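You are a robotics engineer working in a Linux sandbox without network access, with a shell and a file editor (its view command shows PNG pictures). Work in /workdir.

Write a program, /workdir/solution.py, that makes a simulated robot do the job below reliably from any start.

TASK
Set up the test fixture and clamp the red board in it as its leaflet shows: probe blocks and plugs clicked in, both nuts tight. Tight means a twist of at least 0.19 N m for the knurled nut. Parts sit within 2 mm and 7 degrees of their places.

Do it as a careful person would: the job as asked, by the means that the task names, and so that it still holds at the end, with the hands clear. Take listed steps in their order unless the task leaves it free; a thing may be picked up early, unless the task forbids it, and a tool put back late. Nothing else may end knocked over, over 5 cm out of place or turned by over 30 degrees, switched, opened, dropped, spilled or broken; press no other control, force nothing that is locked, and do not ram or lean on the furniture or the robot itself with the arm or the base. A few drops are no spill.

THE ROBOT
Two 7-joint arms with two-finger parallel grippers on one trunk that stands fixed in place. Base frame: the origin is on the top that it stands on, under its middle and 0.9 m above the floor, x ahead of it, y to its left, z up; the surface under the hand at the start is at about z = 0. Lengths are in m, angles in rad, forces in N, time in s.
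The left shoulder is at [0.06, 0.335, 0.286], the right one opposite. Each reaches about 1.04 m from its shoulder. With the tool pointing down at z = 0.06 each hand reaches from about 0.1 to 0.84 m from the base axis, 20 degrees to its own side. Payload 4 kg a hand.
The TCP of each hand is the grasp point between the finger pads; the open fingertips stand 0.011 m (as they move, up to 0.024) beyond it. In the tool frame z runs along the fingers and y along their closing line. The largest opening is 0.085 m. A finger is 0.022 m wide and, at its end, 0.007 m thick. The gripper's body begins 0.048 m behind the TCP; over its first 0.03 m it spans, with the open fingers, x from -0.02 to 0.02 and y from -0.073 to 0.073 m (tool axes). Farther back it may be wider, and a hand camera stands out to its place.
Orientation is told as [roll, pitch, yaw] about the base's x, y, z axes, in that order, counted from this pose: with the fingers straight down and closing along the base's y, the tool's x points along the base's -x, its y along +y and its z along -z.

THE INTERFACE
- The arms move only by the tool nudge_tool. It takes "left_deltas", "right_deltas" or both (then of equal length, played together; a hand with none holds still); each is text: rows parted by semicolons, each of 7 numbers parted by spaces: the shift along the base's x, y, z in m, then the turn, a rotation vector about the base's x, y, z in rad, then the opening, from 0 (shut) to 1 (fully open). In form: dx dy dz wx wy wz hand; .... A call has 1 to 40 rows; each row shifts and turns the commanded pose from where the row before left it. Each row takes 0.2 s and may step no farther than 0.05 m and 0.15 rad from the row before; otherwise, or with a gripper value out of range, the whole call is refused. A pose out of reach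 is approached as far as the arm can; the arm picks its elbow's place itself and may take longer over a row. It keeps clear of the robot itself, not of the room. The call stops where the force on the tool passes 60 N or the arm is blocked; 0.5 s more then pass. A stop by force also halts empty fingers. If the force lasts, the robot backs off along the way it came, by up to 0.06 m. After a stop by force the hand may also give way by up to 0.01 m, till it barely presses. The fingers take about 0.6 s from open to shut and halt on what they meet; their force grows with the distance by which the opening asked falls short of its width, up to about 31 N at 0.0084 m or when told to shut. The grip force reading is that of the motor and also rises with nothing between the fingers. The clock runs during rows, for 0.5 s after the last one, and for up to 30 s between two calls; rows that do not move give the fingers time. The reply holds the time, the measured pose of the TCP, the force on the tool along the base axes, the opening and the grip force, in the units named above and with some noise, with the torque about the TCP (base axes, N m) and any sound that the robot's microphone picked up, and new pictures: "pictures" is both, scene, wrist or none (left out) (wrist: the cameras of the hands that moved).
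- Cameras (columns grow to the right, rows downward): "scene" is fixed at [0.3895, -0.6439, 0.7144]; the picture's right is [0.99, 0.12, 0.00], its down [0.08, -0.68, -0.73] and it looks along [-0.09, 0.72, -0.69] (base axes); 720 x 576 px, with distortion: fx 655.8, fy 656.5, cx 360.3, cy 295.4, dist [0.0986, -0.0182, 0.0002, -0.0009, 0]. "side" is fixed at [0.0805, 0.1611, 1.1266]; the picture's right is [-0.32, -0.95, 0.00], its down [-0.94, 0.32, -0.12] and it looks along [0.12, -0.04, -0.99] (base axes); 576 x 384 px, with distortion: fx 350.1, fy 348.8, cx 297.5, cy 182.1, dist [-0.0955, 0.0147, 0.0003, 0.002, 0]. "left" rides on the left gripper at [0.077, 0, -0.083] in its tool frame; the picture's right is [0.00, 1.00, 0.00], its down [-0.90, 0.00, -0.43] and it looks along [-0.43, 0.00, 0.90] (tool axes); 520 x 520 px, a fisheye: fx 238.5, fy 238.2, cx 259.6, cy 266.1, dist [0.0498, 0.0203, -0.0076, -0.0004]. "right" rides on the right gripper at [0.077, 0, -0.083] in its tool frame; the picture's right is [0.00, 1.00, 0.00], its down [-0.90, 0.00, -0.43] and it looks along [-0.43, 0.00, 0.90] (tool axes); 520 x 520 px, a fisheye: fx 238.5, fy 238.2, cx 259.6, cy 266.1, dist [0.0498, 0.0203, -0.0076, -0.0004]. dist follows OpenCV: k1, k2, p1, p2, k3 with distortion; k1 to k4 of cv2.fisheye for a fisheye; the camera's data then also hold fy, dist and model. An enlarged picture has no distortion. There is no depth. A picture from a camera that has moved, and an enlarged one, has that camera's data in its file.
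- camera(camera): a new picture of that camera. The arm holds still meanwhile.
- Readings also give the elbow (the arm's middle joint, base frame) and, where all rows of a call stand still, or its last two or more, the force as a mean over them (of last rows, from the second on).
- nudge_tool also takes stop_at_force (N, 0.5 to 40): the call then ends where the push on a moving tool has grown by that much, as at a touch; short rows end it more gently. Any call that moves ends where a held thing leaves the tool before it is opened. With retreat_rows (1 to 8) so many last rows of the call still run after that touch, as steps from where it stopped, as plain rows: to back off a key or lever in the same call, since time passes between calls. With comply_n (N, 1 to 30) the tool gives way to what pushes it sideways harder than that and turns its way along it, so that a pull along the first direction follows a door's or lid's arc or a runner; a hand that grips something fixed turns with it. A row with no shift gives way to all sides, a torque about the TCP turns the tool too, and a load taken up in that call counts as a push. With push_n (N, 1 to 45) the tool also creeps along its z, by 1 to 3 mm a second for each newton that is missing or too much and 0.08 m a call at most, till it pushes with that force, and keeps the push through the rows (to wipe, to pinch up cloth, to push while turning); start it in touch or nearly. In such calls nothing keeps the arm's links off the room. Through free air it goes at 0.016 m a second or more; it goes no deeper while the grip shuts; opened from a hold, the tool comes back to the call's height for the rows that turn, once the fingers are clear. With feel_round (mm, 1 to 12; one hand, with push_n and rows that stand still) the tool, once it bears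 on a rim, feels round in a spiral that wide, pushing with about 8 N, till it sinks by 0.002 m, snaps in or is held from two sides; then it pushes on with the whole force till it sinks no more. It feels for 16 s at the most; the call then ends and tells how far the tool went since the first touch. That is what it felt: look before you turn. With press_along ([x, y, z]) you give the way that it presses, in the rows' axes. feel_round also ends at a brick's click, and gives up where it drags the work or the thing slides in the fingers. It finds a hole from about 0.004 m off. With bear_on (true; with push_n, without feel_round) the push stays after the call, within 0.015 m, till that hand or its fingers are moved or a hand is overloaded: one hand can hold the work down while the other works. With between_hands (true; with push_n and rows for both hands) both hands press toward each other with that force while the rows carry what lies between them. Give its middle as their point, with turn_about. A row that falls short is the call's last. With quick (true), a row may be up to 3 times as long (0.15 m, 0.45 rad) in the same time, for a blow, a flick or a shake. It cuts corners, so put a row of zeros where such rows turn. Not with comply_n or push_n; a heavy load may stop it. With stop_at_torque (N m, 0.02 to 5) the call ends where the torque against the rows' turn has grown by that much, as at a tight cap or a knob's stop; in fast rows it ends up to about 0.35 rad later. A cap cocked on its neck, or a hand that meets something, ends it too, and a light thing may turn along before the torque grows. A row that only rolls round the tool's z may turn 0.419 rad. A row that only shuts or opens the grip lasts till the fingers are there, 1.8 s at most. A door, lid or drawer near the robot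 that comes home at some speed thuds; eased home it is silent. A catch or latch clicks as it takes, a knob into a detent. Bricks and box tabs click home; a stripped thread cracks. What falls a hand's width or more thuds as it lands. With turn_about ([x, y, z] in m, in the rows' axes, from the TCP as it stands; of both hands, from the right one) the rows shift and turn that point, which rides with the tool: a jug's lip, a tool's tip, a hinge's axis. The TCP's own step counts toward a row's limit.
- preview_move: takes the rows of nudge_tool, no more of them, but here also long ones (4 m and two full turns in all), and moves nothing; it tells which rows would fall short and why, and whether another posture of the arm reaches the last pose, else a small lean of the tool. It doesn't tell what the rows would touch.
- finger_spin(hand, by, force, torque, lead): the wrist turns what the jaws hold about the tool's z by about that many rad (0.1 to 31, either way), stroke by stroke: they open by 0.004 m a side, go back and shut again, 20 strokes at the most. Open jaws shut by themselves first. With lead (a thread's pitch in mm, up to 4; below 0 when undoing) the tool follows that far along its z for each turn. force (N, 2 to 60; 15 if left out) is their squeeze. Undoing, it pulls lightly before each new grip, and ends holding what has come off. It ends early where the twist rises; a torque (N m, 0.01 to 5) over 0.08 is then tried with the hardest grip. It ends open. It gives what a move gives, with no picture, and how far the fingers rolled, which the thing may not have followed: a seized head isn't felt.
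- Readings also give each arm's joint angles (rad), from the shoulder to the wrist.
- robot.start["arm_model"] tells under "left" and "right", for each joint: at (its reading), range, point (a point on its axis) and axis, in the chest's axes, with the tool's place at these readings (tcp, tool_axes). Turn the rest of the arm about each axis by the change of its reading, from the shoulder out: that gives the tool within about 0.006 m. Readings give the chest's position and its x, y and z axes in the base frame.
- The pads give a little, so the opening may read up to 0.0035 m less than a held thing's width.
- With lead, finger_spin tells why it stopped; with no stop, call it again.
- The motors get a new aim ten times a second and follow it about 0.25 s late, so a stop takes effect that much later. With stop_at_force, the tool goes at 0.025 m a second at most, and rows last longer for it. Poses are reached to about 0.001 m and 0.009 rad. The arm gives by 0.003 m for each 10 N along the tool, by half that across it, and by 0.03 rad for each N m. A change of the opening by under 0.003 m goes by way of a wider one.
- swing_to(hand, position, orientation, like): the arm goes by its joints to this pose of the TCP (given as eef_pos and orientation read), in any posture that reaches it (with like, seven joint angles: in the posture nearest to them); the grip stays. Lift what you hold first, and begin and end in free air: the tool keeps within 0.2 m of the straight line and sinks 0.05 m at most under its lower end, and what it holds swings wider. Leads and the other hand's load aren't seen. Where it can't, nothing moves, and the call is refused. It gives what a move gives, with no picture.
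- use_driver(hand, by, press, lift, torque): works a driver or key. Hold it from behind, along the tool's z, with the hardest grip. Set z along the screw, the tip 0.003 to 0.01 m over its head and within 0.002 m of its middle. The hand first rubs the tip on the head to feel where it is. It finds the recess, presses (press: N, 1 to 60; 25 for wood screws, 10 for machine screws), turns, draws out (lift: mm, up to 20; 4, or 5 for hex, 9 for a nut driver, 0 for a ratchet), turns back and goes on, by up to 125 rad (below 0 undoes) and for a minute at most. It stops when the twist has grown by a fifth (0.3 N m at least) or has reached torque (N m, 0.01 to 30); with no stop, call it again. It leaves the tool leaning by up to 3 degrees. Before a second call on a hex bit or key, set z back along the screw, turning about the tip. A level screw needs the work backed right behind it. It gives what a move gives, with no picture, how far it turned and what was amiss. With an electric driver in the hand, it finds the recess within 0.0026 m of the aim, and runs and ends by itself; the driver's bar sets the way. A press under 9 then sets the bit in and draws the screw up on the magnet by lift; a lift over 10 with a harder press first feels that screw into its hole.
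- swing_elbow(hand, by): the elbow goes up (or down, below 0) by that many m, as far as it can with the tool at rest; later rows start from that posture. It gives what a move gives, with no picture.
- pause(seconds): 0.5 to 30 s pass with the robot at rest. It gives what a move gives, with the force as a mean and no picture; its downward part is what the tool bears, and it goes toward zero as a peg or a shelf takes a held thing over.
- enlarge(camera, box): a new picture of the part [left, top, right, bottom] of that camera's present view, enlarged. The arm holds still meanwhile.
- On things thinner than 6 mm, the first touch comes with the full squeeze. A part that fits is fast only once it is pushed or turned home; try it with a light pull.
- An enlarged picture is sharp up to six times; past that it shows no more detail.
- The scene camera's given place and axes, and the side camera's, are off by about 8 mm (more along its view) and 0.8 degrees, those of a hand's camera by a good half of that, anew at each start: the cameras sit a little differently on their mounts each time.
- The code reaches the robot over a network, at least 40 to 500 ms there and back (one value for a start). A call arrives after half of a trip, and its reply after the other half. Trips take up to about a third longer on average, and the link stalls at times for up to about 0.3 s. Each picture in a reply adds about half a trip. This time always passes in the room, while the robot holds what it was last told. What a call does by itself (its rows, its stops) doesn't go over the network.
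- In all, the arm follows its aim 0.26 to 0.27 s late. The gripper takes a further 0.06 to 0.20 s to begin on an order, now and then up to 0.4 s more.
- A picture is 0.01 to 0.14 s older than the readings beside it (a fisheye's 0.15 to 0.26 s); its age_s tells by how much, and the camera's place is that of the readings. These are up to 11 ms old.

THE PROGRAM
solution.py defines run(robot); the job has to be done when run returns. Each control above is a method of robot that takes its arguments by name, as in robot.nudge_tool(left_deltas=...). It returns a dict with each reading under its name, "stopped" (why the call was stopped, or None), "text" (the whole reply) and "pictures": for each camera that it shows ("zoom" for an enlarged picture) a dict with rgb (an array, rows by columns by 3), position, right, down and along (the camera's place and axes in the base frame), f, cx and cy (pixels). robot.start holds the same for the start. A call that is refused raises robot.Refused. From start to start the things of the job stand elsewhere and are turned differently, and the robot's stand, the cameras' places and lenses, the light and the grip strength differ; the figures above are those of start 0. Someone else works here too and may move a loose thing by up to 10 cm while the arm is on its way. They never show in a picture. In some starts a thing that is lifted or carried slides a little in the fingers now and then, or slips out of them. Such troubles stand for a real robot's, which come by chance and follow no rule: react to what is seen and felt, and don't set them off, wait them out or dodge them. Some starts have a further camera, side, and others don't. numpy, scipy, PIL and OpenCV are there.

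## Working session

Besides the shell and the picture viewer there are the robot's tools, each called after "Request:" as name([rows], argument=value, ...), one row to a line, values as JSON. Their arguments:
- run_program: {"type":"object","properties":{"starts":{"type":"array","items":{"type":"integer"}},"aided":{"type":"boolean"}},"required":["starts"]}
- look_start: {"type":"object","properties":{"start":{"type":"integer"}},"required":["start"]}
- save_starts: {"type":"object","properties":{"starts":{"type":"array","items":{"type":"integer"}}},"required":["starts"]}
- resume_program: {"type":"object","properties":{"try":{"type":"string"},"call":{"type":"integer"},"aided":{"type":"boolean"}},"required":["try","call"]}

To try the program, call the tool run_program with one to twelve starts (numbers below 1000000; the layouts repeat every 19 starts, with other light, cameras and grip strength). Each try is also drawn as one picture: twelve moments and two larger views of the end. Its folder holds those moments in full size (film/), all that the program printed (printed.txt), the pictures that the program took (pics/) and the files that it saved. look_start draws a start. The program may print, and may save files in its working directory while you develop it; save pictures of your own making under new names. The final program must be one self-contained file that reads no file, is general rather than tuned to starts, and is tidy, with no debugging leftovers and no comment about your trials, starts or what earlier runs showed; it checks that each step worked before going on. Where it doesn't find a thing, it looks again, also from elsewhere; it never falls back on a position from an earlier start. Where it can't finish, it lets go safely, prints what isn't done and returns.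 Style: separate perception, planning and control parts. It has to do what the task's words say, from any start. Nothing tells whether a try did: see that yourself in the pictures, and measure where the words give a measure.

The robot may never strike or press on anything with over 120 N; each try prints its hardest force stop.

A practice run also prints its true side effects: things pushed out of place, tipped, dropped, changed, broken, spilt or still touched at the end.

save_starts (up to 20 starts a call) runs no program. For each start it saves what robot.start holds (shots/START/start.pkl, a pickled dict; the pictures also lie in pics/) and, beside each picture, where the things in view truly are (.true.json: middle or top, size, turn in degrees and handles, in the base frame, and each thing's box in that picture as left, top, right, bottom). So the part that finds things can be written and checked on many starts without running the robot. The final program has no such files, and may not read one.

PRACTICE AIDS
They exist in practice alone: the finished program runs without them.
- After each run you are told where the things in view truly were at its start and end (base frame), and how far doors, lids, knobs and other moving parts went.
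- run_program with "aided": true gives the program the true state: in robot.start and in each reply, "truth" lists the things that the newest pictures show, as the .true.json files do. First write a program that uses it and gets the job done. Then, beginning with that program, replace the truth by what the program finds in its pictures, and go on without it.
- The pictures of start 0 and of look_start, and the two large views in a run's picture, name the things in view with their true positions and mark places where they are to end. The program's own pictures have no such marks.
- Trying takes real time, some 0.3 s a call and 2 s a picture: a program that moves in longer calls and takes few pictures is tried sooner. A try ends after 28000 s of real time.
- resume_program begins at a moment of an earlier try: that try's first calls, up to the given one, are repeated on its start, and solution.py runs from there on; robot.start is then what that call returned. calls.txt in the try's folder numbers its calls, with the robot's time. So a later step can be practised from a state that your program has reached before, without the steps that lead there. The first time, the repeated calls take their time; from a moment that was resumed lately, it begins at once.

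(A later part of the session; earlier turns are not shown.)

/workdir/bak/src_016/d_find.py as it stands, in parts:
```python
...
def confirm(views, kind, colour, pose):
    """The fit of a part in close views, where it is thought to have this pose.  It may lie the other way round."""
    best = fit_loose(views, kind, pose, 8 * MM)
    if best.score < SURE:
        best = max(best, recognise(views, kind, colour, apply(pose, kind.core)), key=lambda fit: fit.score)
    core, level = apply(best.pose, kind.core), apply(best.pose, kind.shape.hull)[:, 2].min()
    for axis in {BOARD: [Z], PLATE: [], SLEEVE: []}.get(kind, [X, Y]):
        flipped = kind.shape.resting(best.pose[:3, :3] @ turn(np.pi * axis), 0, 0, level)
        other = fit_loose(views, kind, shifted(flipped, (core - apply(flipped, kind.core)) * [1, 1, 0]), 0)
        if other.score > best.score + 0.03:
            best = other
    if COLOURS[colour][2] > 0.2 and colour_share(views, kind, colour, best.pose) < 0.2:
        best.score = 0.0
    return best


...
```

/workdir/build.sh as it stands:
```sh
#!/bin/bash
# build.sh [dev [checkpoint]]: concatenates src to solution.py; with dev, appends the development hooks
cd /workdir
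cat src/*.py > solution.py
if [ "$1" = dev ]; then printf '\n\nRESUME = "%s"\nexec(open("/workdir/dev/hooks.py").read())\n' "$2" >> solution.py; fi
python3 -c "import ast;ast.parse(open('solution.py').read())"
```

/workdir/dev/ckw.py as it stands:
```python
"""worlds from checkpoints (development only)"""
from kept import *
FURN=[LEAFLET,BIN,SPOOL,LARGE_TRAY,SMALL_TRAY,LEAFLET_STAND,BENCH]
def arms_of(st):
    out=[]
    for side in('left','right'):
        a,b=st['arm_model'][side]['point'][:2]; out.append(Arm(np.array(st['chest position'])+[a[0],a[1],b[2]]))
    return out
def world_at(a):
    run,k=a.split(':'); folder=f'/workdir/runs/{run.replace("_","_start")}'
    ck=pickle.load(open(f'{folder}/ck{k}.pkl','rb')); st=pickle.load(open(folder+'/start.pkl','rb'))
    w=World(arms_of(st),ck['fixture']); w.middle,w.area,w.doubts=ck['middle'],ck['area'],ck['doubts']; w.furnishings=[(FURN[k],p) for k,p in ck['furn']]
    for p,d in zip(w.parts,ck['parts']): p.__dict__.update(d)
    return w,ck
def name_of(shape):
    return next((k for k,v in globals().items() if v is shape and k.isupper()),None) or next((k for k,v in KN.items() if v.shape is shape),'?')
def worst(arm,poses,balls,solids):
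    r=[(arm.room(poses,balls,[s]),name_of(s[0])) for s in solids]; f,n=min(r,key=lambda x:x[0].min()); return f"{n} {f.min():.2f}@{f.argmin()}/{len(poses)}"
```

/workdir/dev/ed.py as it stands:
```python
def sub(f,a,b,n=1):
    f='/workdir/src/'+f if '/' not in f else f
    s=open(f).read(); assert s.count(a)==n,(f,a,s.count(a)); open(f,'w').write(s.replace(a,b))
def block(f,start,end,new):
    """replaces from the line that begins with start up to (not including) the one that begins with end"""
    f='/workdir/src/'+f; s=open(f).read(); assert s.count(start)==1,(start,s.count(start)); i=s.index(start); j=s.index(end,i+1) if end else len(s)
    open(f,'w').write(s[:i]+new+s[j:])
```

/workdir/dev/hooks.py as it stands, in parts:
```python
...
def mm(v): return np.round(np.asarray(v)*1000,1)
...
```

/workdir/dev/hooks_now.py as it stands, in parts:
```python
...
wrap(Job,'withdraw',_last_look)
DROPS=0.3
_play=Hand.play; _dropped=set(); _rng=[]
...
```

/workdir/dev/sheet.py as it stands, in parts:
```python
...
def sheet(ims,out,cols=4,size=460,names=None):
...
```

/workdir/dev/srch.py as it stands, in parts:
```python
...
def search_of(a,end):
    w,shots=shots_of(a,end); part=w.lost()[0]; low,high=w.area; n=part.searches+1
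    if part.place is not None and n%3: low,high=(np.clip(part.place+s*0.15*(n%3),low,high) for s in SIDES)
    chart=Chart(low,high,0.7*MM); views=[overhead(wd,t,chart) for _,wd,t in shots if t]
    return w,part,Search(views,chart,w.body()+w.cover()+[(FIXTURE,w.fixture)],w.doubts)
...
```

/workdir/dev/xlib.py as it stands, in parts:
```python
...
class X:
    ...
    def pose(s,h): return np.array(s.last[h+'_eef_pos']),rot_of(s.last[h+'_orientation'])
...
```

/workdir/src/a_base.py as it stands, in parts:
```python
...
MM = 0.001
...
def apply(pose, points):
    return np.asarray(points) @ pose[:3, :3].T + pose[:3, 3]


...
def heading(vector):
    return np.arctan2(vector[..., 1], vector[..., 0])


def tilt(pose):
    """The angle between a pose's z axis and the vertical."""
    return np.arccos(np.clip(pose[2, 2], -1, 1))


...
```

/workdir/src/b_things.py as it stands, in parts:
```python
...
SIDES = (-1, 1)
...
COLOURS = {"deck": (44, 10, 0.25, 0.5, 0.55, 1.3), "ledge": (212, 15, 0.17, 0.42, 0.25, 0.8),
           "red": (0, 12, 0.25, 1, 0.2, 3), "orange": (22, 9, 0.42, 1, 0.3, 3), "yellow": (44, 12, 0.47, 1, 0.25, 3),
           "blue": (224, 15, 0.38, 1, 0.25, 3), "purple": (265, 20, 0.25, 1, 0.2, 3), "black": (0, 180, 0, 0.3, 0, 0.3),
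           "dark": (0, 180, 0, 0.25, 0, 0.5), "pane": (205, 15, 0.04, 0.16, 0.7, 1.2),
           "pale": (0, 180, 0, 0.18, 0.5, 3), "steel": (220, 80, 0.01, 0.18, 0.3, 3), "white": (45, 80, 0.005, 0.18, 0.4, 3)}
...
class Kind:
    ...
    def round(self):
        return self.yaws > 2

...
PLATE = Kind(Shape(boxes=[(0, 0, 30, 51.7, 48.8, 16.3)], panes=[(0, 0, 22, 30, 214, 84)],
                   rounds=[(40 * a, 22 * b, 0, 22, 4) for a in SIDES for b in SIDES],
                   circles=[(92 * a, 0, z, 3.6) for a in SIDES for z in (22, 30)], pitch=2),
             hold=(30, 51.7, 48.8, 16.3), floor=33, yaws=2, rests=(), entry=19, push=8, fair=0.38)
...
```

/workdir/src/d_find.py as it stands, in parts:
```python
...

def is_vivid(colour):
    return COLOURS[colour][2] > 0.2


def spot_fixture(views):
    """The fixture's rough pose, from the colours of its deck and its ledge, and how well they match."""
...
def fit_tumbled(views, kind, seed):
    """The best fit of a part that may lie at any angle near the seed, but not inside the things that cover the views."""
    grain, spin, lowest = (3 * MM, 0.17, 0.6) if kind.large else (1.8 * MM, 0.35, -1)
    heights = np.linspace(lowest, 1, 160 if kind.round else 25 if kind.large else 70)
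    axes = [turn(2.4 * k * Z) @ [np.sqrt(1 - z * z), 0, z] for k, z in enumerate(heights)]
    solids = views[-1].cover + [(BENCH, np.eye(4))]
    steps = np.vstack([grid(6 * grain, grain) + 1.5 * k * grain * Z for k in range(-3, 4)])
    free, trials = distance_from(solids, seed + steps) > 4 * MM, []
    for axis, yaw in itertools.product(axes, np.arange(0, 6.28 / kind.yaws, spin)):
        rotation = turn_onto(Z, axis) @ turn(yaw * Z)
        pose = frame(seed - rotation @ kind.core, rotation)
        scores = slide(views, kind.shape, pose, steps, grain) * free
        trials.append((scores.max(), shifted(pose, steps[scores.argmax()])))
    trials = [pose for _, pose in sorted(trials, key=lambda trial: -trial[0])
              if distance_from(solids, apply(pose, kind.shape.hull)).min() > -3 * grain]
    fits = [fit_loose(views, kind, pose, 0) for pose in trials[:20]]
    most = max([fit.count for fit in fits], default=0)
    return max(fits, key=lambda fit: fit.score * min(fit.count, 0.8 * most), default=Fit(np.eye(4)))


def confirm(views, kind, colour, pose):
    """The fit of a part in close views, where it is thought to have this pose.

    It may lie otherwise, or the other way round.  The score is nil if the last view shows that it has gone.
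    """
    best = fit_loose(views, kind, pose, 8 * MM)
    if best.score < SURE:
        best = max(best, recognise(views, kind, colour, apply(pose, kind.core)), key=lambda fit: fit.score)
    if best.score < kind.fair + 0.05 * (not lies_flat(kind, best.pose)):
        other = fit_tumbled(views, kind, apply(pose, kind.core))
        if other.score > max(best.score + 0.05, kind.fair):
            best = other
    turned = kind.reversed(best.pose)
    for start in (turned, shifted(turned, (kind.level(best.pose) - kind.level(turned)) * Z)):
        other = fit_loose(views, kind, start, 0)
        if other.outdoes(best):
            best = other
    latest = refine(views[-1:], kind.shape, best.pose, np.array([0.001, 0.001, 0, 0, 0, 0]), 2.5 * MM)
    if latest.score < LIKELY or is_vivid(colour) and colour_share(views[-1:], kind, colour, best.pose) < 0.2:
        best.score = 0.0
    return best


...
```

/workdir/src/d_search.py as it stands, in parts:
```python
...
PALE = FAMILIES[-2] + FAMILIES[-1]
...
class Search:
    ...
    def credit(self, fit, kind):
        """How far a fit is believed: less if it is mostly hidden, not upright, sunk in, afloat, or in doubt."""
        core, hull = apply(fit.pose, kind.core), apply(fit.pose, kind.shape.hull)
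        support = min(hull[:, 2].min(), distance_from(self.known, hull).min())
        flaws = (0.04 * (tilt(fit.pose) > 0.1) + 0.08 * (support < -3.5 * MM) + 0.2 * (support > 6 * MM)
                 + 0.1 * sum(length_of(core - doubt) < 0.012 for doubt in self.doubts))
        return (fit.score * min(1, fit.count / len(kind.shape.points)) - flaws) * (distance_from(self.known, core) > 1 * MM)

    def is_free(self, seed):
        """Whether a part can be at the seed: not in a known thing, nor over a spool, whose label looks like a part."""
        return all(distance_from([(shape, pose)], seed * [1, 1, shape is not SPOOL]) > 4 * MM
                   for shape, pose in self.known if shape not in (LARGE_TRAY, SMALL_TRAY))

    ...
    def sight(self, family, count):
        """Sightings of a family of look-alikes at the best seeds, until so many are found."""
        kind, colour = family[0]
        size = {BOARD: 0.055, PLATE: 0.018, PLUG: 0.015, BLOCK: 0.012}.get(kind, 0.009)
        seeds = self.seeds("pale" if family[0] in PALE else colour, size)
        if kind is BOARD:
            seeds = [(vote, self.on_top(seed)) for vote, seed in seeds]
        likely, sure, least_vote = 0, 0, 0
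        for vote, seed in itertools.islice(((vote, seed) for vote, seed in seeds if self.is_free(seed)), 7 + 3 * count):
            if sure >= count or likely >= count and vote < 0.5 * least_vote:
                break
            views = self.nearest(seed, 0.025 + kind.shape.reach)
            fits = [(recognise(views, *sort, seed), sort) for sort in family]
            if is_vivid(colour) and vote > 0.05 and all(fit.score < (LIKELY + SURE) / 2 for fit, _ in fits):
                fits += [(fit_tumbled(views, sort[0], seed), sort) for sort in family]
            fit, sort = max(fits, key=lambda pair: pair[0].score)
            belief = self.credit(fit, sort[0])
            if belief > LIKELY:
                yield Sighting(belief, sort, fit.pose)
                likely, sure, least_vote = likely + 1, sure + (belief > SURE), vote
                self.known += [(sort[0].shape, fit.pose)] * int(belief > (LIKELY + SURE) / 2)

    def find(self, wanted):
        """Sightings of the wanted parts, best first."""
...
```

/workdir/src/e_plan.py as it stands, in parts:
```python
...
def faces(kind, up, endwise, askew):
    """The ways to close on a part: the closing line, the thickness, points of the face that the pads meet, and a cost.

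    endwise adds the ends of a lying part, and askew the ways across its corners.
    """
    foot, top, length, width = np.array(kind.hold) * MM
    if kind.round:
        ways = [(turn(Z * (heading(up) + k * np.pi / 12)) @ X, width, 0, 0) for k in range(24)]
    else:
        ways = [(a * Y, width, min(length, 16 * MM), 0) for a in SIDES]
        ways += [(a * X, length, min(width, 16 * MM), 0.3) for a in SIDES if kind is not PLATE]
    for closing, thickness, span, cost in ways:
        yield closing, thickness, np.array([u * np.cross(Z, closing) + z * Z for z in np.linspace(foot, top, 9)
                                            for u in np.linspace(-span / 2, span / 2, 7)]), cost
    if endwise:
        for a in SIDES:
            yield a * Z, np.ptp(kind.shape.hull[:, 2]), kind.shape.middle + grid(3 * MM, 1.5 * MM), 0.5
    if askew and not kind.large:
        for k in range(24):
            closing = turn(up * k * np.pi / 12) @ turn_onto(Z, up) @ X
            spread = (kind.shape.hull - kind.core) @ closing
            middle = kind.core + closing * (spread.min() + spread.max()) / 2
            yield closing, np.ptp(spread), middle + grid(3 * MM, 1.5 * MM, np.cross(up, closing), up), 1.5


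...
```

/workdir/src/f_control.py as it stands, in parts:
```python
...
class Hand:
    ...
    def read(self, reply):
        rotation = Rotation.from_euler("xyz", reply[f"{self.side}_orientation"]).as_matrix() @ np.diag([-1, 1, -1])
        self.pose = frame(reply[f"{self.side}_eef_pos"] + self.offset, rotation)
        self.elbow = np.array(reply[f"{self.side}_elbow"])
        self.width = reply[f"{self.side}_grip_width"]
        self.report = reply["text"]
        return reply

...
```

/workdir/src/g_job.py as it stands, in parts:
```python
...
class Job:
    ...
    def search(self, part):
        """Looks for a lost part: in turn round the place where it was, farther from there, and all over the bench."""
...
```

Request:
run_program(starts=[132,6,114,127], aided=true)

```text
start 132: the program ran to its end; ended at 1537 s after 684 calls; force stops 0; side effects: none; picture: runs/028_start132/film.png
truly, at the start (base frame, m): test fixture middle [0.262, 0.43, 0.047], turned -90.0 degrees; locating pin middle [0.352, 0.782, 0.016], turned 98.0 degrees; support post middle [0.155, 0.772, 0.012], turned 72.0 degrees; stop sleeve middle [0.099, 0.749, 0.02], turned 158.0 degrees; locating pin middle [0.221, 0.767, 0.016], turned -57.0 degrees; support post middle [0.252, 0.261, 0.012], turned 53.0 degrees; stop sleeve middle [0.037, 0.645, 0.02], turned -61.0 degrees; sensor board middle [0.068, 0.477, 0.007], turned 173.0 degrees; pressure plate middle [0.323, 0.111, 0.026], turned -84.0 degrees; probe block middle [0.047, 0.706, 0.012], turned -113.0 degrees; probe block middle [0.375, 0.437, 0.012], turned 109.0 degrees; probe block middle [0.089, 0.682, 0.012], turned 95.0 degrees; probe block middle [0.118, 0.613, 0.012], turned 110.0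 degrees; knurled nut middle [0.304, 0.682, 0.021], turned -177.0 degrees; knurled nut middle [0.275, 0.783, 0.008], turned 160.0 degrees; coding plug middle [0.231, 0.017, 0.016], turned 89.0 degrees
truly, at the end (base frame, m): test fixture middle [0.262, 0.429, 0.047], turned -90.0 degrees; locating pin middle [0.248, 0.485, 0.043], turned 41.0 degrees; support post middle [0.312, 0.485, 0.039], turned 33.0 degrees; stop sleeve middle [0.28, 0.521, 0.056], turned 104.0 degrees; locating pin middle [0.311, 0.373, 0.043], turned -105.0 degrees; support post middle [0.248, 0.373, 0.039], turned 15.0 degrees; stop sleeve middle [0.28, 0.337, 0.056], turned -151.0 degrees; sensor board middle [0.28, 0.429, 0.059], turned -91.0 degrees; pressure plate middle [0.279, 0.429, 0.08], turned 90.0 degrees; probe block middle [0.299, 0.453, 0.04], turned 90.0 degrees; probe block middle [0.299, 0.405, 0.04], turned 90.0 degrees; probe block middle [0.261, 0.453, 0.04], turned 90.0 degrees; probe block middle [0.261, 0.405, 0.04], turned 90.0 degrees; knurled nut middle [0.28, 0.521, 0.091], turned 141.0 degrees; knurled nut middle [0.28, 0.337, 0.091], turned 72.0 degrees; coding plug middle [0.196, 0.463, 0.044], turned -89.0 degrees
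Done: the board is clamped in the fixture.

start 6: the program ran to its end; ended at 1393 s after 1183 calls; force stops 0; side effects: none; picture: runs/028_start6/film.png
truly, at the start (base frame, m): test fixture middle [0.362, 0.13, 0.047], turned -90.0 degrees; locating pin middle [0.566, 0.395, 0.016], turned -134.0 degrees; support post middle [0.169, 0.468, 0.012], turned -178.0 degrees; stop sleeve middle [0.191, 0.359, 0.02], turned 111.0 degrees; locating pin middle [0.473, 0.415, 0.006], turned -85.0 degrees; support post middle [0.377, 0.289, 0.012], turned -103.0 degrees; stop sleeve middle [0.144, 0.247, 0.02], turned 74.0 degrees; sensor board middle [0.166, -0.007, 0.014], turned -48.0 degrees; pressure plate middle [0.436, -0.145, 0.026], turned 56.0 degrees; probe block middle [0.483, 0.197, 0.012], turned -104.0 degrees; probe block middle [0.45, 0.278, 0.012], turned 109.0 degrees; probe block middle [0.142, 0.117, 0.012], turned 39.0 degrees; probe block middle [0.504, 0.152, 0.012], turned 1.0 degrees; knurled nut middle [0.221, 0.132, 0.008], turned -55.0 degrees; knurled nut middle [0.378, 0.459, 0.021], turned -46.0 degrees; coding plug middle [0.095, -0.124, 0.016], turned 163.0 degrees
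truly, at the end (base frame, m): test fixture middle [0.362, 0.13, 0.047], turned -90.0 degrees; locating pin middle [0.348, 0.186, 0.043], turned -161.0 degrees; support post middle [0.412, 0.186, 0.039], turned -119.0 degrees; stop sleeve middle [0.38, 0.038, 0.056], turned -22.0 degrees; locating pin middle [0.412, 0.074, 0.043], turned -66.0 degrees; support post middle [0.348, 0.074, 0.039], turned -134.0 degrees; stop sleeve middle [0.38, 0.222, 0.056], turned 59.0 degrees; sensor board middle [0.381, 0.13, 0.059], turned -90.0 degrees; pressure plate middle [0.434, 0.007, 0.036], turned 52.0 degrees; probe block middle [0.399, 0.154, 0.04], turned -90.0 degrees; probe block middle [0.399, 0.106, 0.04], turned 90.0 degrees; probe block middle [0.361, 0.154, 0.04], turned 90.0 degrees; probe block middle [0.361, 0.106, 0.04], turned 90.0 degrees; knurled nut middle [0.221, 0.132, 0.008], turned -55.0 degrees; knurled nut middle [0.378, 0.459, 0.021], turned -46.0 degrees; coding plug middle [0.095, -0.124, 0.016], turned 163.0 degrees
Stopped (pressure plate: it was not found).
Not done: pressure plate, left knurled nut, right knurled nut, purple plug, white plug.

start 114: the program ran to its end; ended at 1298 s after 1118 calls; force stops 0; side effects: none; picture: runs/028_start114/film.png
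truly, at the start (base frame, m): test fixture middle [0.362, 0.13, 0.047], turned -90.0 degrees; locating pin middle [0.187, 0.433, 0.016], turned 60.0 degrees; support post middle [0.52, 0.1, 0.012], turned -79.0 degrees; stop sleeve middle [0.211, 0.211, 0.02], turned 11.0 degrees; locating pin middle [0.522, 0.25, 0.016], turned 171.0 degrees; support post middle [0.122, 0.143, 0.012], turned 179.0 degrees; stop sleeve middle [0.577, 0.427, 0.02], turned -85.0 degrees; sensor board middle [0.162, -0.025, 0.013], turned -114.0 degrees; pressure plate middle [0.418, -0.168, 0.026], turned -104.0 degrees; probe block middle [0.499, 0.059, 0.012], turned -79.0 degrees; probe block middle [0.242, 0.089, 0.012], turned -4.0 degrees; probe block middle [0.213, 0.147, 0.012], turned -152.0 degrees; probe block middle [0.079, 0.244, 0.012], turned 33.0 degrees; knurled nut middle [0.491, 0.311, 0.008], turned 101.0 degrees; knurled nut middle [0.401, 0.398, 0.021], turned -65.0 degrees; coding plug middle [0.093, -0.25, 0.016], turned 29.0 degrees
truly, at the end (base frame, m): test fixture middle [0.362, 0.13, 0.047], turned -90.0 degrees; locating pin middle [0.412, 0.074, 0.043], turned 178.0 degrees; support post middle [0.412, 0.186, 0.039], turned -61.0 degrees; stop sleeve middle [0.38, 0.038, 0.056], turned 37.0 degrees; locating pin middle [0.348, 0.186, 0.043], turned -169.0 degrees; support post middle [0.348, 0.074, 0.039], turned 133.0 degrees; stop sleeve middle [0.38, 0.222, 0.056], turned -129.0 degrees; sensor board middle [0.38, 0.13, 0.059], turned -90.0 degrees; pressure plate middle [0.549, 0.076, 0.027], turned -87.0 degrees; probe block middle [0.399, 0.154, 0.04], turned -90.0 degrees; probe block middle [0.399, 0.106, 0.04], turned -90.0 degrees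; probe block middle [0.361, 0.154, 0.04], turned -90.0 degrees; probe block middle [0.361, 0.106, 0.04], turned 90.0 degrees; knurled nut middle [0.491, 0.311, 0.008], turned 101.0 degrees; knurled nut middle [0.401, 0.398, 0.021], turned -65.0 degrees; coding plug middle [0.093, -0.25, 0.016], turned 29.0 degrees
Stopped (pressure plate: it was not found).
Not done: pressure plate, left knurled nut, right knurled nut, purple plug, white plug.

start 127: the program ran to its end; ended at 1327 s after 1155 calls; force stops 0; side effects: none; picture: runs/028_start127/film.png
truly, at the start (base frame, m): test fixture middle [0.362, 0.23, 0.047], turned -90.0 degrees; locating pin middle [0.479, 0.306, 0.016], turned -70.0 degrees; support post middle [0.146, 0.326, 0.012], turned 98.0 degrees; stop sleeve middle [0.513, 0.374, 0.02], turned 92.0 degrees; locating pin middle [0.128, 0.241, 0.016], turned -101.0 degrees; support post middle [0.25, 0.301, 0.012], turned -90.0 degrees; stop sleeve middle [0.21, 0.258, 0.02], turned 133.0 degrees; sensor board middle [0.146, 0.101, 0.007], turned 12.0 degrees; pressure plate middle [0.449, -0.039, 0.026], turned -90.0 degrees; probe block middle [0.497, 0.5, 0.012], turned 174.0 degrees; probe block middle [0.516, 0.544, 0.012], turned -71.0 degrees; probe block middle [0.227, 0.212, 0.012], turned 83.0 degrees; probe block middle [0.267, 0.561, 0.012], turned -132.0 degrees; knurled nut middle [0.172, 0.517, 0.008], turned -63.0 degrees; knurled nut middle [0.208, 0.415, 0.008], turned -30.0 degrees; coding plug middle [0.121, -0.169, 0.016], turned -91.0 degrees
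truly, at the end (base frame, m): test fixture middle [0.362, 0.23, 0.047], turned -90.0 degrees; locating pin middle [0.412, 0.174, 0.043], turned -84.0 degrees; support post middle [0.348, 0.174, 0.039], turned -157.0 degrees; stop sleeve middle [0.38, 0.322, 0.056], turned 99.0 degrees; locating pin middle [0.348, 0.286, 0.043], turned -116.0 degrees; stop sleeve middle [0.38, 0.138, 0.056], turned 110.0 degrees; sensor board middle [0.38, 0.23, 0.059], turned -90.0 degrees; pressure plate middle [0.514, 0.115, 0.026], turned -91.0 degrees; probe block middle [0.399, 0.254, 0.04], turned 90.0 degrees; probe block middle [0.399, 0.206, 0.04], turned -90.0 degrees; probe block middle [0.361, 0.254, 0.04], turned 90.0 degrees; probe block middle [0.361, 0.206, 0.04], turned 90.0 degrees; knurled nut middle [0.172, 0.517, 0.008], turned -63.0 degrees; knurled nut middle [0.208, 0.415, 0.008], turned -30.0 degrees; coding plug middle [0.121, -0.169, 0.016], turned -91.0 degrees; loopback plug middle [0.173, -0.09, 0.016], turned -107.0 degrees
Stopped (pressure plate: it was not found).
Not done: pressure plate, left knurled nut, right knurled nut, purple plug, white plug.
```

```bash
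cd /workdir/dev; for s in 6 114 127; do python3 show.py "028_start$s" 'DROP|plate|TROUBLE' | grep -A9 'DROP pressure' | cut -c1-170; ls ../runs/028_start$s/ck*.pkl | sed 's#.*/ck##; s/.pkl//' | sort -n | tr '\n' ' '; echo; done; cat srch.py
```

```text
[542 784s] DROP pressure plate 7 13 [426.8 13.1 210.]
[544 788s] TROUBLE the right hand was stopped on its way
[568 810s] NOTE n 0 lost ['pressure plate']
[568 810s] TROUBLE it was not found
[606 841s] NOTE n 0 lost ['pressure plate']
[606 841s] TROUBLE it was not found
[662 880s] NOTE n 0 lost ['pressure plate']
[662 880s] TROUBLE it was not found
[683 899s] NOTE n 0 lost ['pressure plate']
[683 899s] TROUBLE it was not found
89 104 122 138 149 182 198 209 243 248 263 275 286 297 322 338 354 366 382 393 431 448 458 474 534 546 568 606 662 683 716 770 789 819 861 875 899 941 956 982 1012 1030 1050 1070 1085 1109 1130 1140 1153 1159 1168 1175 
[417 618s] DROP pressure plate 10 16 [408.2 57.2 270.]
[419 623s] TROUBLE the left hand was stopped on its way
[438 639s] NOTE n 0 lost ['pressure plate']
[438 639s] TROUBLE it was not found
[477 674s] NOTE n 0 lost ['pressure plate']
[477 674s] TROUBLE it was not found
[531 715s] NOTE n 0 lost ['pressure plate']
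[531 715s] TROUBLE it was not found
[550 738s] NOTE n 0 lost ['pressure plate']
[550 738s] TROUBLE it was not found
88 105 123 141 159 177 197 213 230 246 257 296 308 330 374 387 392 409 420 438 477 531 550 583 641 658 695 741 760 790 832 850 883 915 932 958 990 1005 1025 1043 1056 1069 1082 1092 1104 
[482 675s] DROP pressure plate 7 13 [428.8 115.2 210.]
[484 679s] TROUBLE the right hand was stopped on its way
[505 699s] NOTE n 0 lost ['pressure plate']
[505 699s] TROUBLE it was not found
[542 736s] NOTE n 0 lost ['pressure plate']
[542 736s] TROUBLE it was not found
[598 770s] NOTE n 0 lost ['pressure plate']
[598 770s] TROUBLE it was not found
[613 788s] NOTE n 0 lost ['pressure plate']
[613 788s] TROUBLE it was not found
92 104 120 186 197 234 250 267 284 301 320 336 346 382 393 430 435 475 485 506 542 598 613 652 710 728 761 815 830 857 898 911 937 973 989 1012 1036 1052 1073 1091 1100 1118 1124 1134 1147 
"""replays a search from a try's pictures: srch.py 025_117:429 451"""
from ckw import *
import json,sys,os,time
def shots_of(a,end):
    run,k=a.split(':'); folder=f'/workdir/runs/{run.replace("_","_start")}'; w,ck=world_at(a)
    calls=[(int(l.split()[0]),l.split()[3]) for l in open(folder+'/calls.txt')]; calls=[c for c in calls if c[1] in('camera','enlarge')]
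    pics=sorted((f for f in os.listdir(folder+'/pics') if f.endswith('png') and not f.startswith('000')),key=lambda f:int(f.split('_')[0]))
    assert len(pics)==len(calls),(len(pics),len(calls))
    st=pickle.load(open(folder+'/start.pkl','rb')); shots=[]
    for (n,_),f in zip(calls,pics):
        if not int(k)<n<=end: continue
        j=json.load(open(f'{folder}/pics/{f[:-3]}json')); j['rgb']=cv2.imread(f'{folder}/pics/{f}')[...,::-1].copy()
        if 'zoom' not in f: side=f.split('_')[1][:-4]; mount=ck['hands'][side=='right']['mount']
        elif not shots: continue
        v=View(j,mount,w.body(),bench_white(st['pictures'][side]['rgb'])); v.cover.append((fingers(FULL_OPENING),v.given@inverse(CAMERA)))
        if 'zoom' not in f: v.white=bench_white(v.rgb); shots.append((side,v,[]))
        else: shots[-1][2].append(v)
    return w,shots
def search_of(a,end):
    w,shots=shots_of(a,end); part=w.lost()[0]; low,high=w.area; n=part.searches+1
    if part.place is not None and n%3: low,high=(np.clip(part.place+s*0.15*(n%3),low,high) for s in SIDES)
    chart=Chart(low,high,0.7*MM); views=[overhead(wd,t,chart) for _,wd,t in shots if t]
    return w,part,Search(views,chart,w.body()+w.cover()+[(FIXTURE,w.fixture)],w.doubts)
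if __name__=='__main__':
    for arg in sys.argv[1:]:
        a,end=arg.rsplit(':',1); w,part,S=search_of(a,int(end)); print(arg,part.name,'place',mm(part.place),len(S.views)); t0=time.time()
        import lib
        _rec=lib.recognise
        def rec(views,kind,colour,seed):
            f=_rec(views,kind,colour,seed); print('   seed',mm(seed),len(views),'fit',round(f.score,2),f.count,'/',len(kind.shape.points),mm(apply(f.pose,kind.shape.middle)),'tilt',round(np.degrees(tilt(f.pose))),'yaw',round(np.degrees(heading(f.pose[:3,0]))),'credit',round(S.credit(f,kind),2)); return f
        lib.recognise=rec; found=S.find([part]); lib.recognise=_rec
        print('  ->',[(round(s.belief,2),mm(apply(s.pose,part.kind.shape.middle))) for s in found],f'{time.time()-t0:.0f}s')
    sheet([cv2.resize(np.clip(v.rgb*(220/v.white),0,255).astype(np.uint8),(400,400)) for v in S.views][:6])
```

View /workdir/runs/028_start127/film.png

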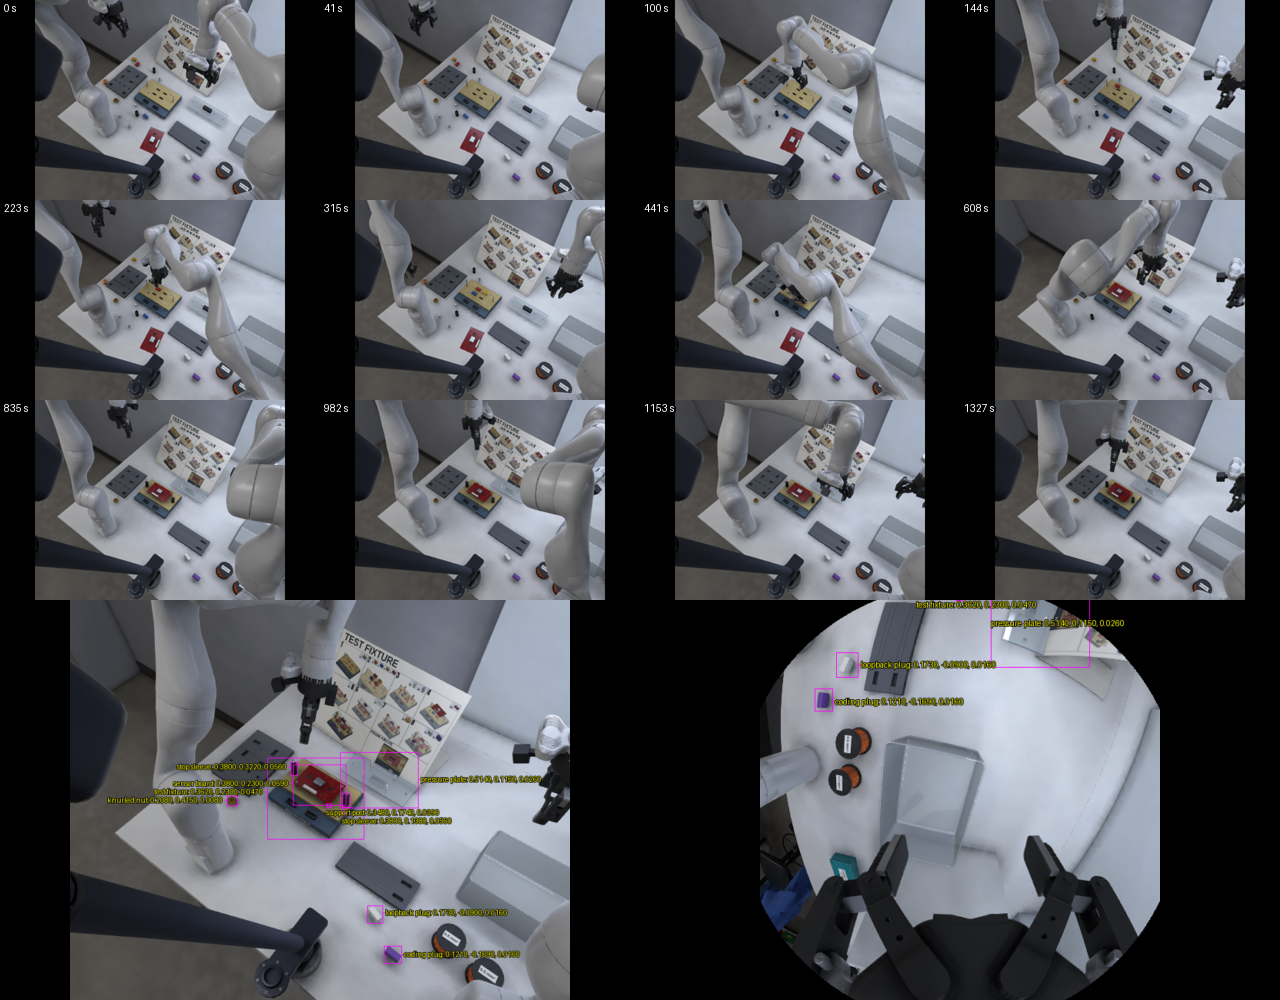

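```bash
cd /workdir/dev && cat > t47.py <<'EOF'
from srch import *
ims=[]
for arg in sys.argv[1:]:
    a,end=arg.rsplit(':',1); w,part,S=search_of(a,int(end))
    ims+=[cv2.resize(np.clip(v.rgb*(220/v.white),0,255).astype(np.uint8),(400,400)) for v in S.views][:3]
sheet(ims)
EOF
OMP_NUM_THREADS=1 python3 t47.py 028_6:546:568 028_114:438:477 028_127:485:505
```

```text
(no output)
```

View /workdir/dev/a.png

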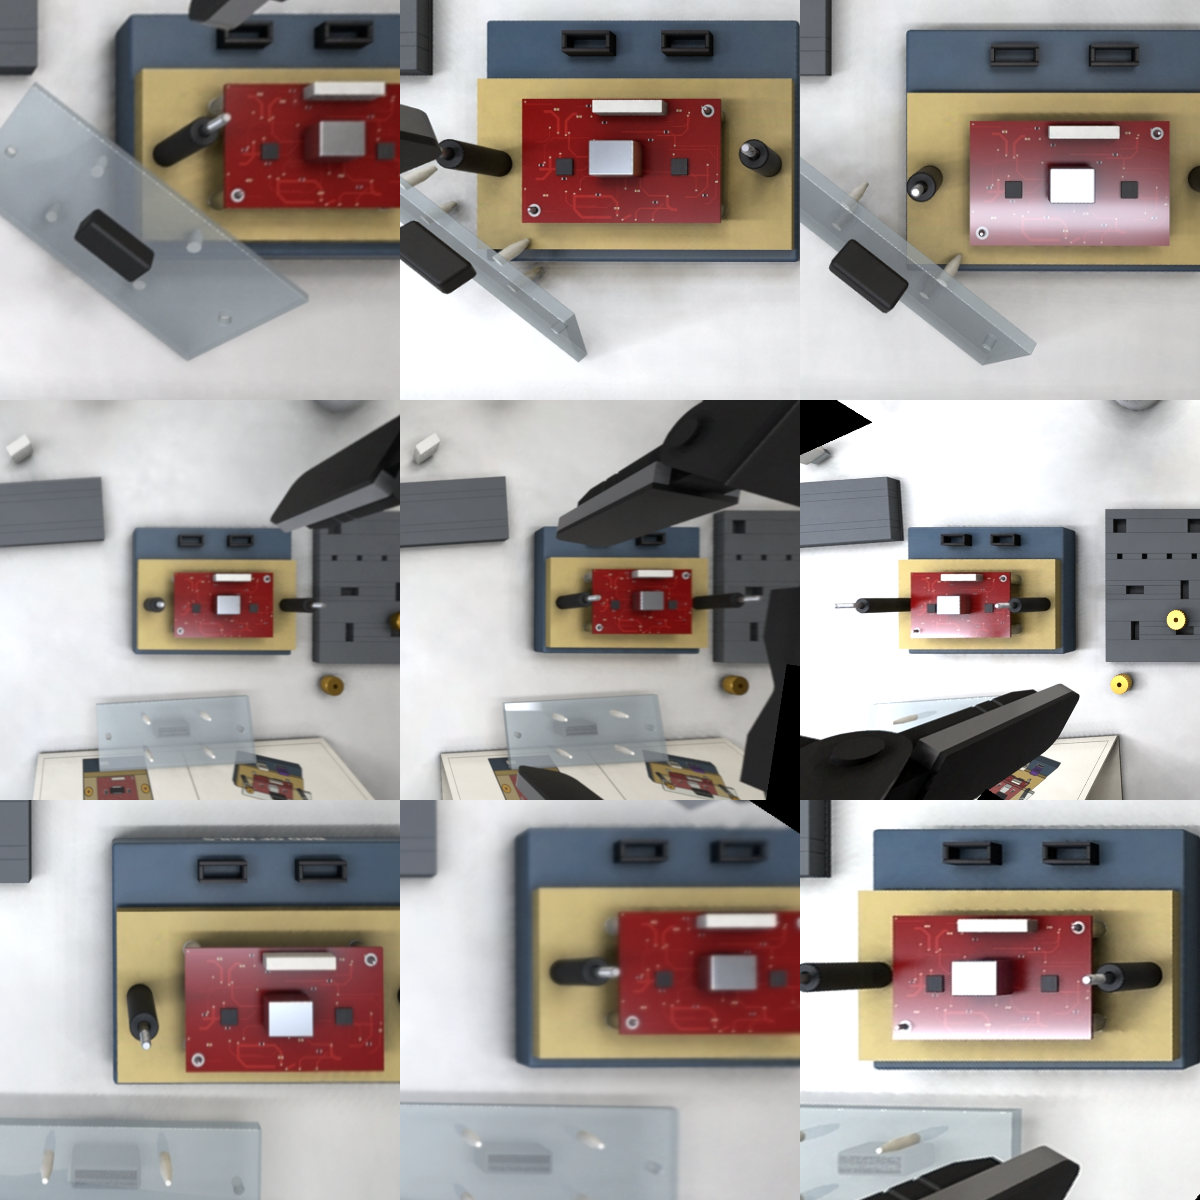

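```bash
cd /workdir/dev && cat > slips.py <<'EOF'
import glob,re,sys
for f in sorted(glob.glob('/workdir/runs/0*/out.txt')):
    cur='';ev=[];took=0;forced=False;z=None
    for l in open(f):
        m=re.search(r'PLAN (.*) ([LR]) (seat|STAGE)',l)
        if m: cur=m[1]; forced=False
        took+='took' in l
        forced|='DROP' in l
        if 'left the tool' in l and not forced:
            p=re.search(r'\] .*?\[([^\]]*)\] F',l); ev.append(f"{cur}#{took} z{p[1].split()[-1] if p else '?'}")
    if ev: print(f.split('/')[3],took,ev)
EOF
python3 slips.py
```

```text
009_start0 0 ['#0 z95.']
010_start0 0 ['#0 z168.4']
016_start9 20 ['red board#11 z169.9']
020_start35 8 ['blue probe block#3 z84.2']
020_start39 19 ['pressure plate#12 z169.9']
023_start21 38 ['front locating pin#11 z58.4']
023_start48 35 ['left knurled nut#30 z171.8']
025_start114 51 ['front locating pin#10 z62.7']
025_start126 27 ['purple plug#25 z170.6']
025_start132 54 ['purple plug#48 z89.9']
```

```bash
cd /workdir/dev && cat > slips2.py <<'EOF'
import glob,re,sys
for f in sorted(glob.glob('/workdir/runs/0[12]*/out.txt')):
    cur='';forced=False;L=open(f).readlines();at='';t0=0;fx=''
    for i,l in enumerate(L):
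        m=re.search(r'PLAN (.*) ([LR]) (seat|STAGE)',l)
        if m: cur=m[1]; forced=False
        m=re.search(r'confirm.* at (\[[^\]]*\])',l)
        if m: at=m[1]
        if 'took' in l: t0=int(l.split()[1][:-2])
        forced|='DROP' in l
        if 'left the tool' in l and not forced or 'DROP' in l and re.search('board|plate',l):
            p=re.findall(r'\[([^\]]*)\]',l); nxt=next((re.search(r'at (\[[^\]]*\]) tilt (\d+)',x) for x in L[i:] if 'confirm' in x),None)
            print(f.split('/')[3],'F' if forced else 'N',cur,'from',at,'after',int(l.split()[1][:-2])-t0,'s at',p[1],'->',nxt and nxt[0])
EOF
python3 slips2.py | sed 's/  */ /g'
```

```text
010_start0 N from after 352 s at 431.8 82.3 168.4 -> None
016_start9 N red board from [229.5 -67.9 16.8] after 3 s at 282.4 -22.3 169.9 -> at [243.6 -15.8 22.5] tilt 12
020_start35 N blue probe block from [444.5 140.9 9.5] after 4 s at 290.3 167.1 84.2 -> at [342. 156.6 33.7] tilt 146
020_start39 N pressure plate from [510.3 -49.2 25.9] after 3 s at 453.3 62.5 169.9 -> at [437.4 64.4 25.9] tilt 0
023_start21 N front locating pin from [341.9 247.3 7.2] after 1 s at 342.1 251.4 58.4 -> at [361.3 256.4 5.9] tilt 90
023_start48 F pressure plate from [323.9 193.7 25.9] after 0 s at 366.5 200.2 170. -> at [362.7 194. 25.9] tilt 0
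023_start48 N left knurled nut from [263.5 695.7 20.4] after 2 s at 307.2 639.7 171.8 -> at [265.8 705.3 18.8] tilt 15
023_start54 F red board from [ 149.9 -127.3 20.1] after 0 s at 286.3 137.6 169.8 -> at [359.4 17.1 7.1] tilt 0
025_start114 N front locating pin from [201.1 117.8 5.9] after 17 s at 0, 0, -1 -> at [348.9 185.9 31.7] tilt 174
025_start117 F red board from [260.4 9.6 20.6] after 0 s at 303.4 164.8 170. -> None
025_start118 F red board from [159.2 -15.2 7.1] after 0 s at 159.4 -15.7 139.7 -> at [156.9 -14.4 7.1] tilt 0
025_start123 F pressure plate from [ 425.6 -165.4 25.9] after 0 s at 434.2 -94.1 210. -> at [ 393.7 -170.9 25.9] tilt 0
025_start126 F red board from [210.1 -98.7 19.5] after 0 s at 210.1 -98.8 158.8 -> at [216.4 -97.3 20.4] tilt 0
025_start126 N purple plug from [219.2 6.8 15.4] after 3 s at 278.4 129.6 170.6 -> at [251. 66. 15.4] tilt 0
025_start132 N purple plug from [401.9 129.4 7. ] after 4 s at 387.8 176.6 89.9 -> at [388.6 0.1 7. ] tilt 90
026_start114 F red board from [161.8 -25. 13.8] after 0 s at 239.8 5.7 169.2 -> at [198.6 22. 15.1] tilt 12
026_start117 F red board from [260.3 9.9 20.2] after 0 s at 291. 111.1 170. -> at [288.9 96.9 33.8] tilt 12
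026_start117 F pressure plate from [ 503.5 -102.8 25.9] after 0 s at 442.8 83.5 170. -> at [424.3 76.9 25.9] tilt 0
028_start114 F pressure plate from [ 417.7 -167.9 25.9] after 0 s at 408.2 57.2 270. -> None
028_start127 F red board from [147.4 101.7 7.1] after 0 s at 297.9 200.6 170. -> at [220. 188.4 7.1] tilt 0
028_start127 F pressure plate from [449.3 -38.2 25.9] after 0 s at 428.8 115.2 210. -> None
028_start6 F red board from [166.5 -6.3 13.4] after 0 s at 165. -4.4 150.5 -> at [160.4 1. 7.1] tilt 0
028_start6 F pressure plate from [ 437.2 -144.4 25.9] after 0 s at 426.8 13.1 210. -> None
```

```bash
cd /workdir/dev && python3 - <<'EOF'
from ed import *
sub('d_search.py','if is_vivid(colour) and vote > 0.05','if family[0] not in PALE and vote > 0.05')
sub('d_find.py','''def is_vivid(colour):
    return COLOURS[colour][2] > 0.2


''','')
sub('d_find.py','is_vivid(colour) and colour_share','COLOURS[colour][2] > 0.2 and colour_share')
sub('d_find.py','(3 * MM, 0.17, 0.6) if','(3 * MM, 0.17, 0.36) if')
sub('d_find.py','else 25 if kind.large','else 40 if kind.large')
EOF
cd .. && ./build.sh && cd dev && python3 - <<'EOF'
s=open('srch.py').read()
s=s.replace("lib.recognise=rec; found=S.find([part]); lib.recognise=_rec","""_tum=lib.fit_tumbled
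        def tum(views,kind,seed):
            f=_tum(views,kind,seed); print('     tumbled',round(f.score,2),f.count,mm(apply(f.pose,kind.shape.middle)),'tilt',round(np.degrees(tilt(f.pose))),'yaw',round(np.degrees(heading(f.pose[:3,0]))),'credit',round(S.credit(f,kind),2)); return f
        _seeds=S.seeds
        def seeds(*a):
            r=_seeds(*a); print('   votes',[(round(float(v),3),mm(p).astype(int).tolist(),bool(S.is_free(p))) for v,p in r[:5]]); return r
        S.seeds=seeds
        lib.recognise=rec; lib.fit_tumbled=tum; found=S.find([part]); lib.recognise=_rec; lib.fit_tumbled=_tum""")
open('srch.py','w').write(s)
EOF
OMP_NUM_THREADS=1 python3 srch.py 028_6:546:568 028_6:568:606 028_6:662:683 028_114:438:477 | cut -c1-230
```

```text
028_6:546:568 pressure plate place [402.   87.  211.4] 4
   votes [(0.094, [296, 96, 24], False), (0.092, [300, 235, 6], False), (0.081, [304, 168, 37], False), (0.079, [453, 12, 44], True), (0.069, [310, -56, 24], True)]
   seed [453.6  12.6  44. ] 4 fit 0.17 1403 / 532 [444.3  -0.7  26.9] tilt 13 yaw 52 credit 0.05
     tumbled 0.46 1601 [434.2   7.   35.6] tilt 53 yaw 52 credit 0.42
   seed [310.8 -56.7  24. ] 2 fit 0.14 338 / 532 [320.1 -77.4  25.9] tilt 0 yaw 88 credit 0.01
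     tumbled 0.13 458 [298.7 -43.2  33.1] tilt 13 yaw 4 credit 0.07
   seed [285.6 -44.1   6. ] 4 fit 0.0 0 / 532 [ 0.   0.  25.8] tilt 0 yaw 0 credit -0.0
     tumbled 0.0 0 [ 0.   0.  25.8] tilt 0 yaw 0 credit -0.0
  -> [(np.float64(0.42), array([434.2,   7. ,  35.6]))] 28s
028_6:568:606 pressure plate place [402.   87.  211.4] 6
   votes [(0.096, [295, 91, 18], False), (0.093, [251, 337, 6], True), (0.089, [433, 337, 6], True), (0.085, [435, -9, 44], True), (0.084, [305, 167, 37], True)]
   seed [251.1 337.2   6. ] 4 fit 0.1 1214 / 532 [266.9 352.   25.9] tilt 0 yaw 93 credit 0.1
     tumbled 0.0 0 [ 0.   0.  25.8] tilt 0 yaw 0 credit -0.0
   seed [433.8 337.2   6. ] 4 fit 0.09 991 / 532 [426.  348.2  49.3] tilt 9 yaw 91 credit 0.05
     tumbled 0.0 0 [ 0.   0.  25.8] tilt 0 yaw 0 credit -0.0
   seed [435.9  -9.3  44. ] 4 fit 0.11 1876 / 532 [436.7   1.8  36.7] tilt 1 yaw 45 credit 0.11
     tumbled 0.41 1902 [434.2   6.8  36.4] tilt 53 yaw 52 credit 0.37
   seed [305.7 167.1  37. ] 4 fit 0.12 829 / 532 [315.3 150.1  21.5] tilt 5 yaw 94 credit 0.04
     tumbled 0.14 1127 [318.4 172.9  36.5] tilt 19 yaw 88 credit 0.02
   seed [236.4 -49.2   6. ] 4 fit 0.0 0 / 532 [ 0.   0.  25.8] tilt 0 yaw 0 credit -0.0
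     tumbled 0.0 0 [ 0.   0.  25.8] tilt 0 yaw 0 credit -0.0
   seed [454.8  13.8  44. ] 4 fit 0.12 1836 / 532 [440.7   0.3  25.9] tilt 0 yaw 53 credit 0.12
     tumbled 0.4 1879 [434.2   6.8  36.4] tilt 53 yaw 52 credit 0.36
   seed [295.2 -49.2   6. ] 4 fit 0.07 1568 / 532 [285.6 -53.4  25.9] tilt 0 yaw 86 credit -0.01
     tumbled 0.0 0 [ 0.   0.  25.8] tilt 0 yaw 0 credit -0.0
   seed [ 288.9 -187.8    6. ] 4 fit 0.13 1057 / 532 [ 291.6 -197.3   31.2] tilt 4 yaw 92 credit 0.05
   seed [ 244.8 -187.8    6. ] 4 fit 0.13 1114 / 532 [ 256.2 -193.5   37.6] tilt 0 yaw 90 credit 0.13
  -> [(np.float64(0.37), array([434.2,   6.8,  36.4])), (np.float64(0.36), array([434.2,   6.8,  36.4]))] 83s
028_6:662:683 pressure plate place [402.   87.  211.4] 4
   votes [(0.126, [296, 170, 24], False), (0.111, [296, 98, 30], False), (0.076, [455, 12, 44], True), (0.071, [380, 37, 75], False), (0.069, [298, -54, 12], True)]
   seed [455.7  12.6  44. ] 4 fit 0.12 1667 / 532 [445.5   7.3  35.4] tilt 2 yaw 52 credit 0.12
     tumbled 0.42 1705 [434.2   6.8  36.7] tilt 53 yaw 52 credit 0.38
   seed [298.2 -54.6  12. ] 3 fit 0.0 0 / 532 [ 0.   0.  25.8] tilt 0 yaw 0 credit -0.0
     tumbled 0.0 0 [ 0.   0.  25.8] tilt 0 yaw 0 credit -0.0
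   seed [340.2 193.2  90. ] 1 fit 0.13 339 / 532 [342.4 199.5  70.5] tilt 2 yaw 0 credit 0.0
     tumbled 0.31 394 [363.4 197.  101.3] tilt 54 yaw 59 credit 0.11
   seed [451.5  63.    6. ] 3 fit 0.0 0 / 532 [ 0.   0.  25.8] tilt 0 yaw 0 credit -0.0
  -> [(np.float64(0.38), array([434.2,   6.8,  36.7]))] 24s
028_114:438:477 pressure plate place [390.5 123.3 258.8] 6
   votes [(0.101, [300, 94, 24], False), (0.086, [300, 169, 30], False), (0.084, [266, 304, 6], True), (0.079, [222, -36, 6], True), (0.077, [279, -36, 6], True)]
   seed [266.9 304.2   6. ] 4 fit 0.12 1583 / 532 [271.7 314.8  17.9] tilt 7 yaw 94 credit 0.0
     tumbled 0.0 0 [ 0.   0.  25.8] tilt 0 yaw 0 credit -0.0
   seed [222.8 -36.    6. ] 4 fit 0.08 1872 / 532 [238.9 -53.7  32.8] tilt 6 yaw 98 credit 0.08
     tumbled 0.0 0 [ 0.   0.  25.8] tilt 0 yaw 0 credit -0.0
   seed [279.5 -36.    6. ] 4 fit 0.1 1647 / 532 [276.  -55.8  25.9] tilt 0 yaw 91 credit 0.02
     tumbled 0.0 0 [ 0.   0.  25.8] tilt 0 yaw 0 credit -0.0
   seed [447.5 308.4   6. ] 4 fit 0.0 0 / 532 [ 0.   0.  25.8] tilt 0 yaw 0 credit -0.0
     tumbled 0.0 0 [ 0.   0.  25.8] tilt 0 yaw 0 credit -0.0
   seed [271.1 396.6   6. ] 3 fit 0.16 750 / 532 [289.2 408.1  26.7] tilt 15 yaw 89 credit 0.04
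     tumbled 0.0 0 [ 0.   0.  25.8] tilt 0 yaw 0 credit -0.0
   seed [445.4 394.5   6. ] 4 fit 0.2 1011 / 532 [423.8 389.2  40.3] tilt 14 yaw 87 credit 0.08
     tumbled 0.0 0 [ 0.   0.  25.8] tilt 0 yaw 0 credit -0.0
   seed [315.2 213.9  75. ] 4 fit 0.1 947 / 532 [316.9 202.8  16.9] tilt 3 yaw 92 credit 0.02
   seed [323.6 132.   90. ] 4 fit 0.22 723 / 532 [322.  134.   21.2] tilt 25 yaw 90 credit 0.0
   seed [ 258.5 -162.    52. ] 2 fit 0.19 649 / 532 [ 249.9 -136.8   37. ] tilt 10 yaw 94 credit 0.15
   seed [369.8 396.6   6. ] 4 fit 0.28 895 / 532 [363.7 390.2  32.1] tilt 12 yaw 89 credit 0.24
  -> [] 63s
```

```bash
cd /workdir/dev && python3 - <<'EOF'
from ed import *
sub('e_plan.py','for a in SIDES if kind is not PLATE]','for a in SIDES if kind is not PLATE or abs(up[1]) > 0.2]')
EOF
cd .. && ./build.sh dev /workdir/runs/028_start6/ck546.pkl && sed -i 's/^DROPS=0.3/DROPS=0/' dev/hooks_now.py && sed -n '543,548p' runs/028_start6/calls.txt | cut -c1-100
```

```text
543 786.4 s nudge_tool
544 787.6 s nudge_tool
545 788.7 s nudge_tool
546 790.4 s swing_elbow
547 794.3 s nudge_tool
548 794.3 s camera
```

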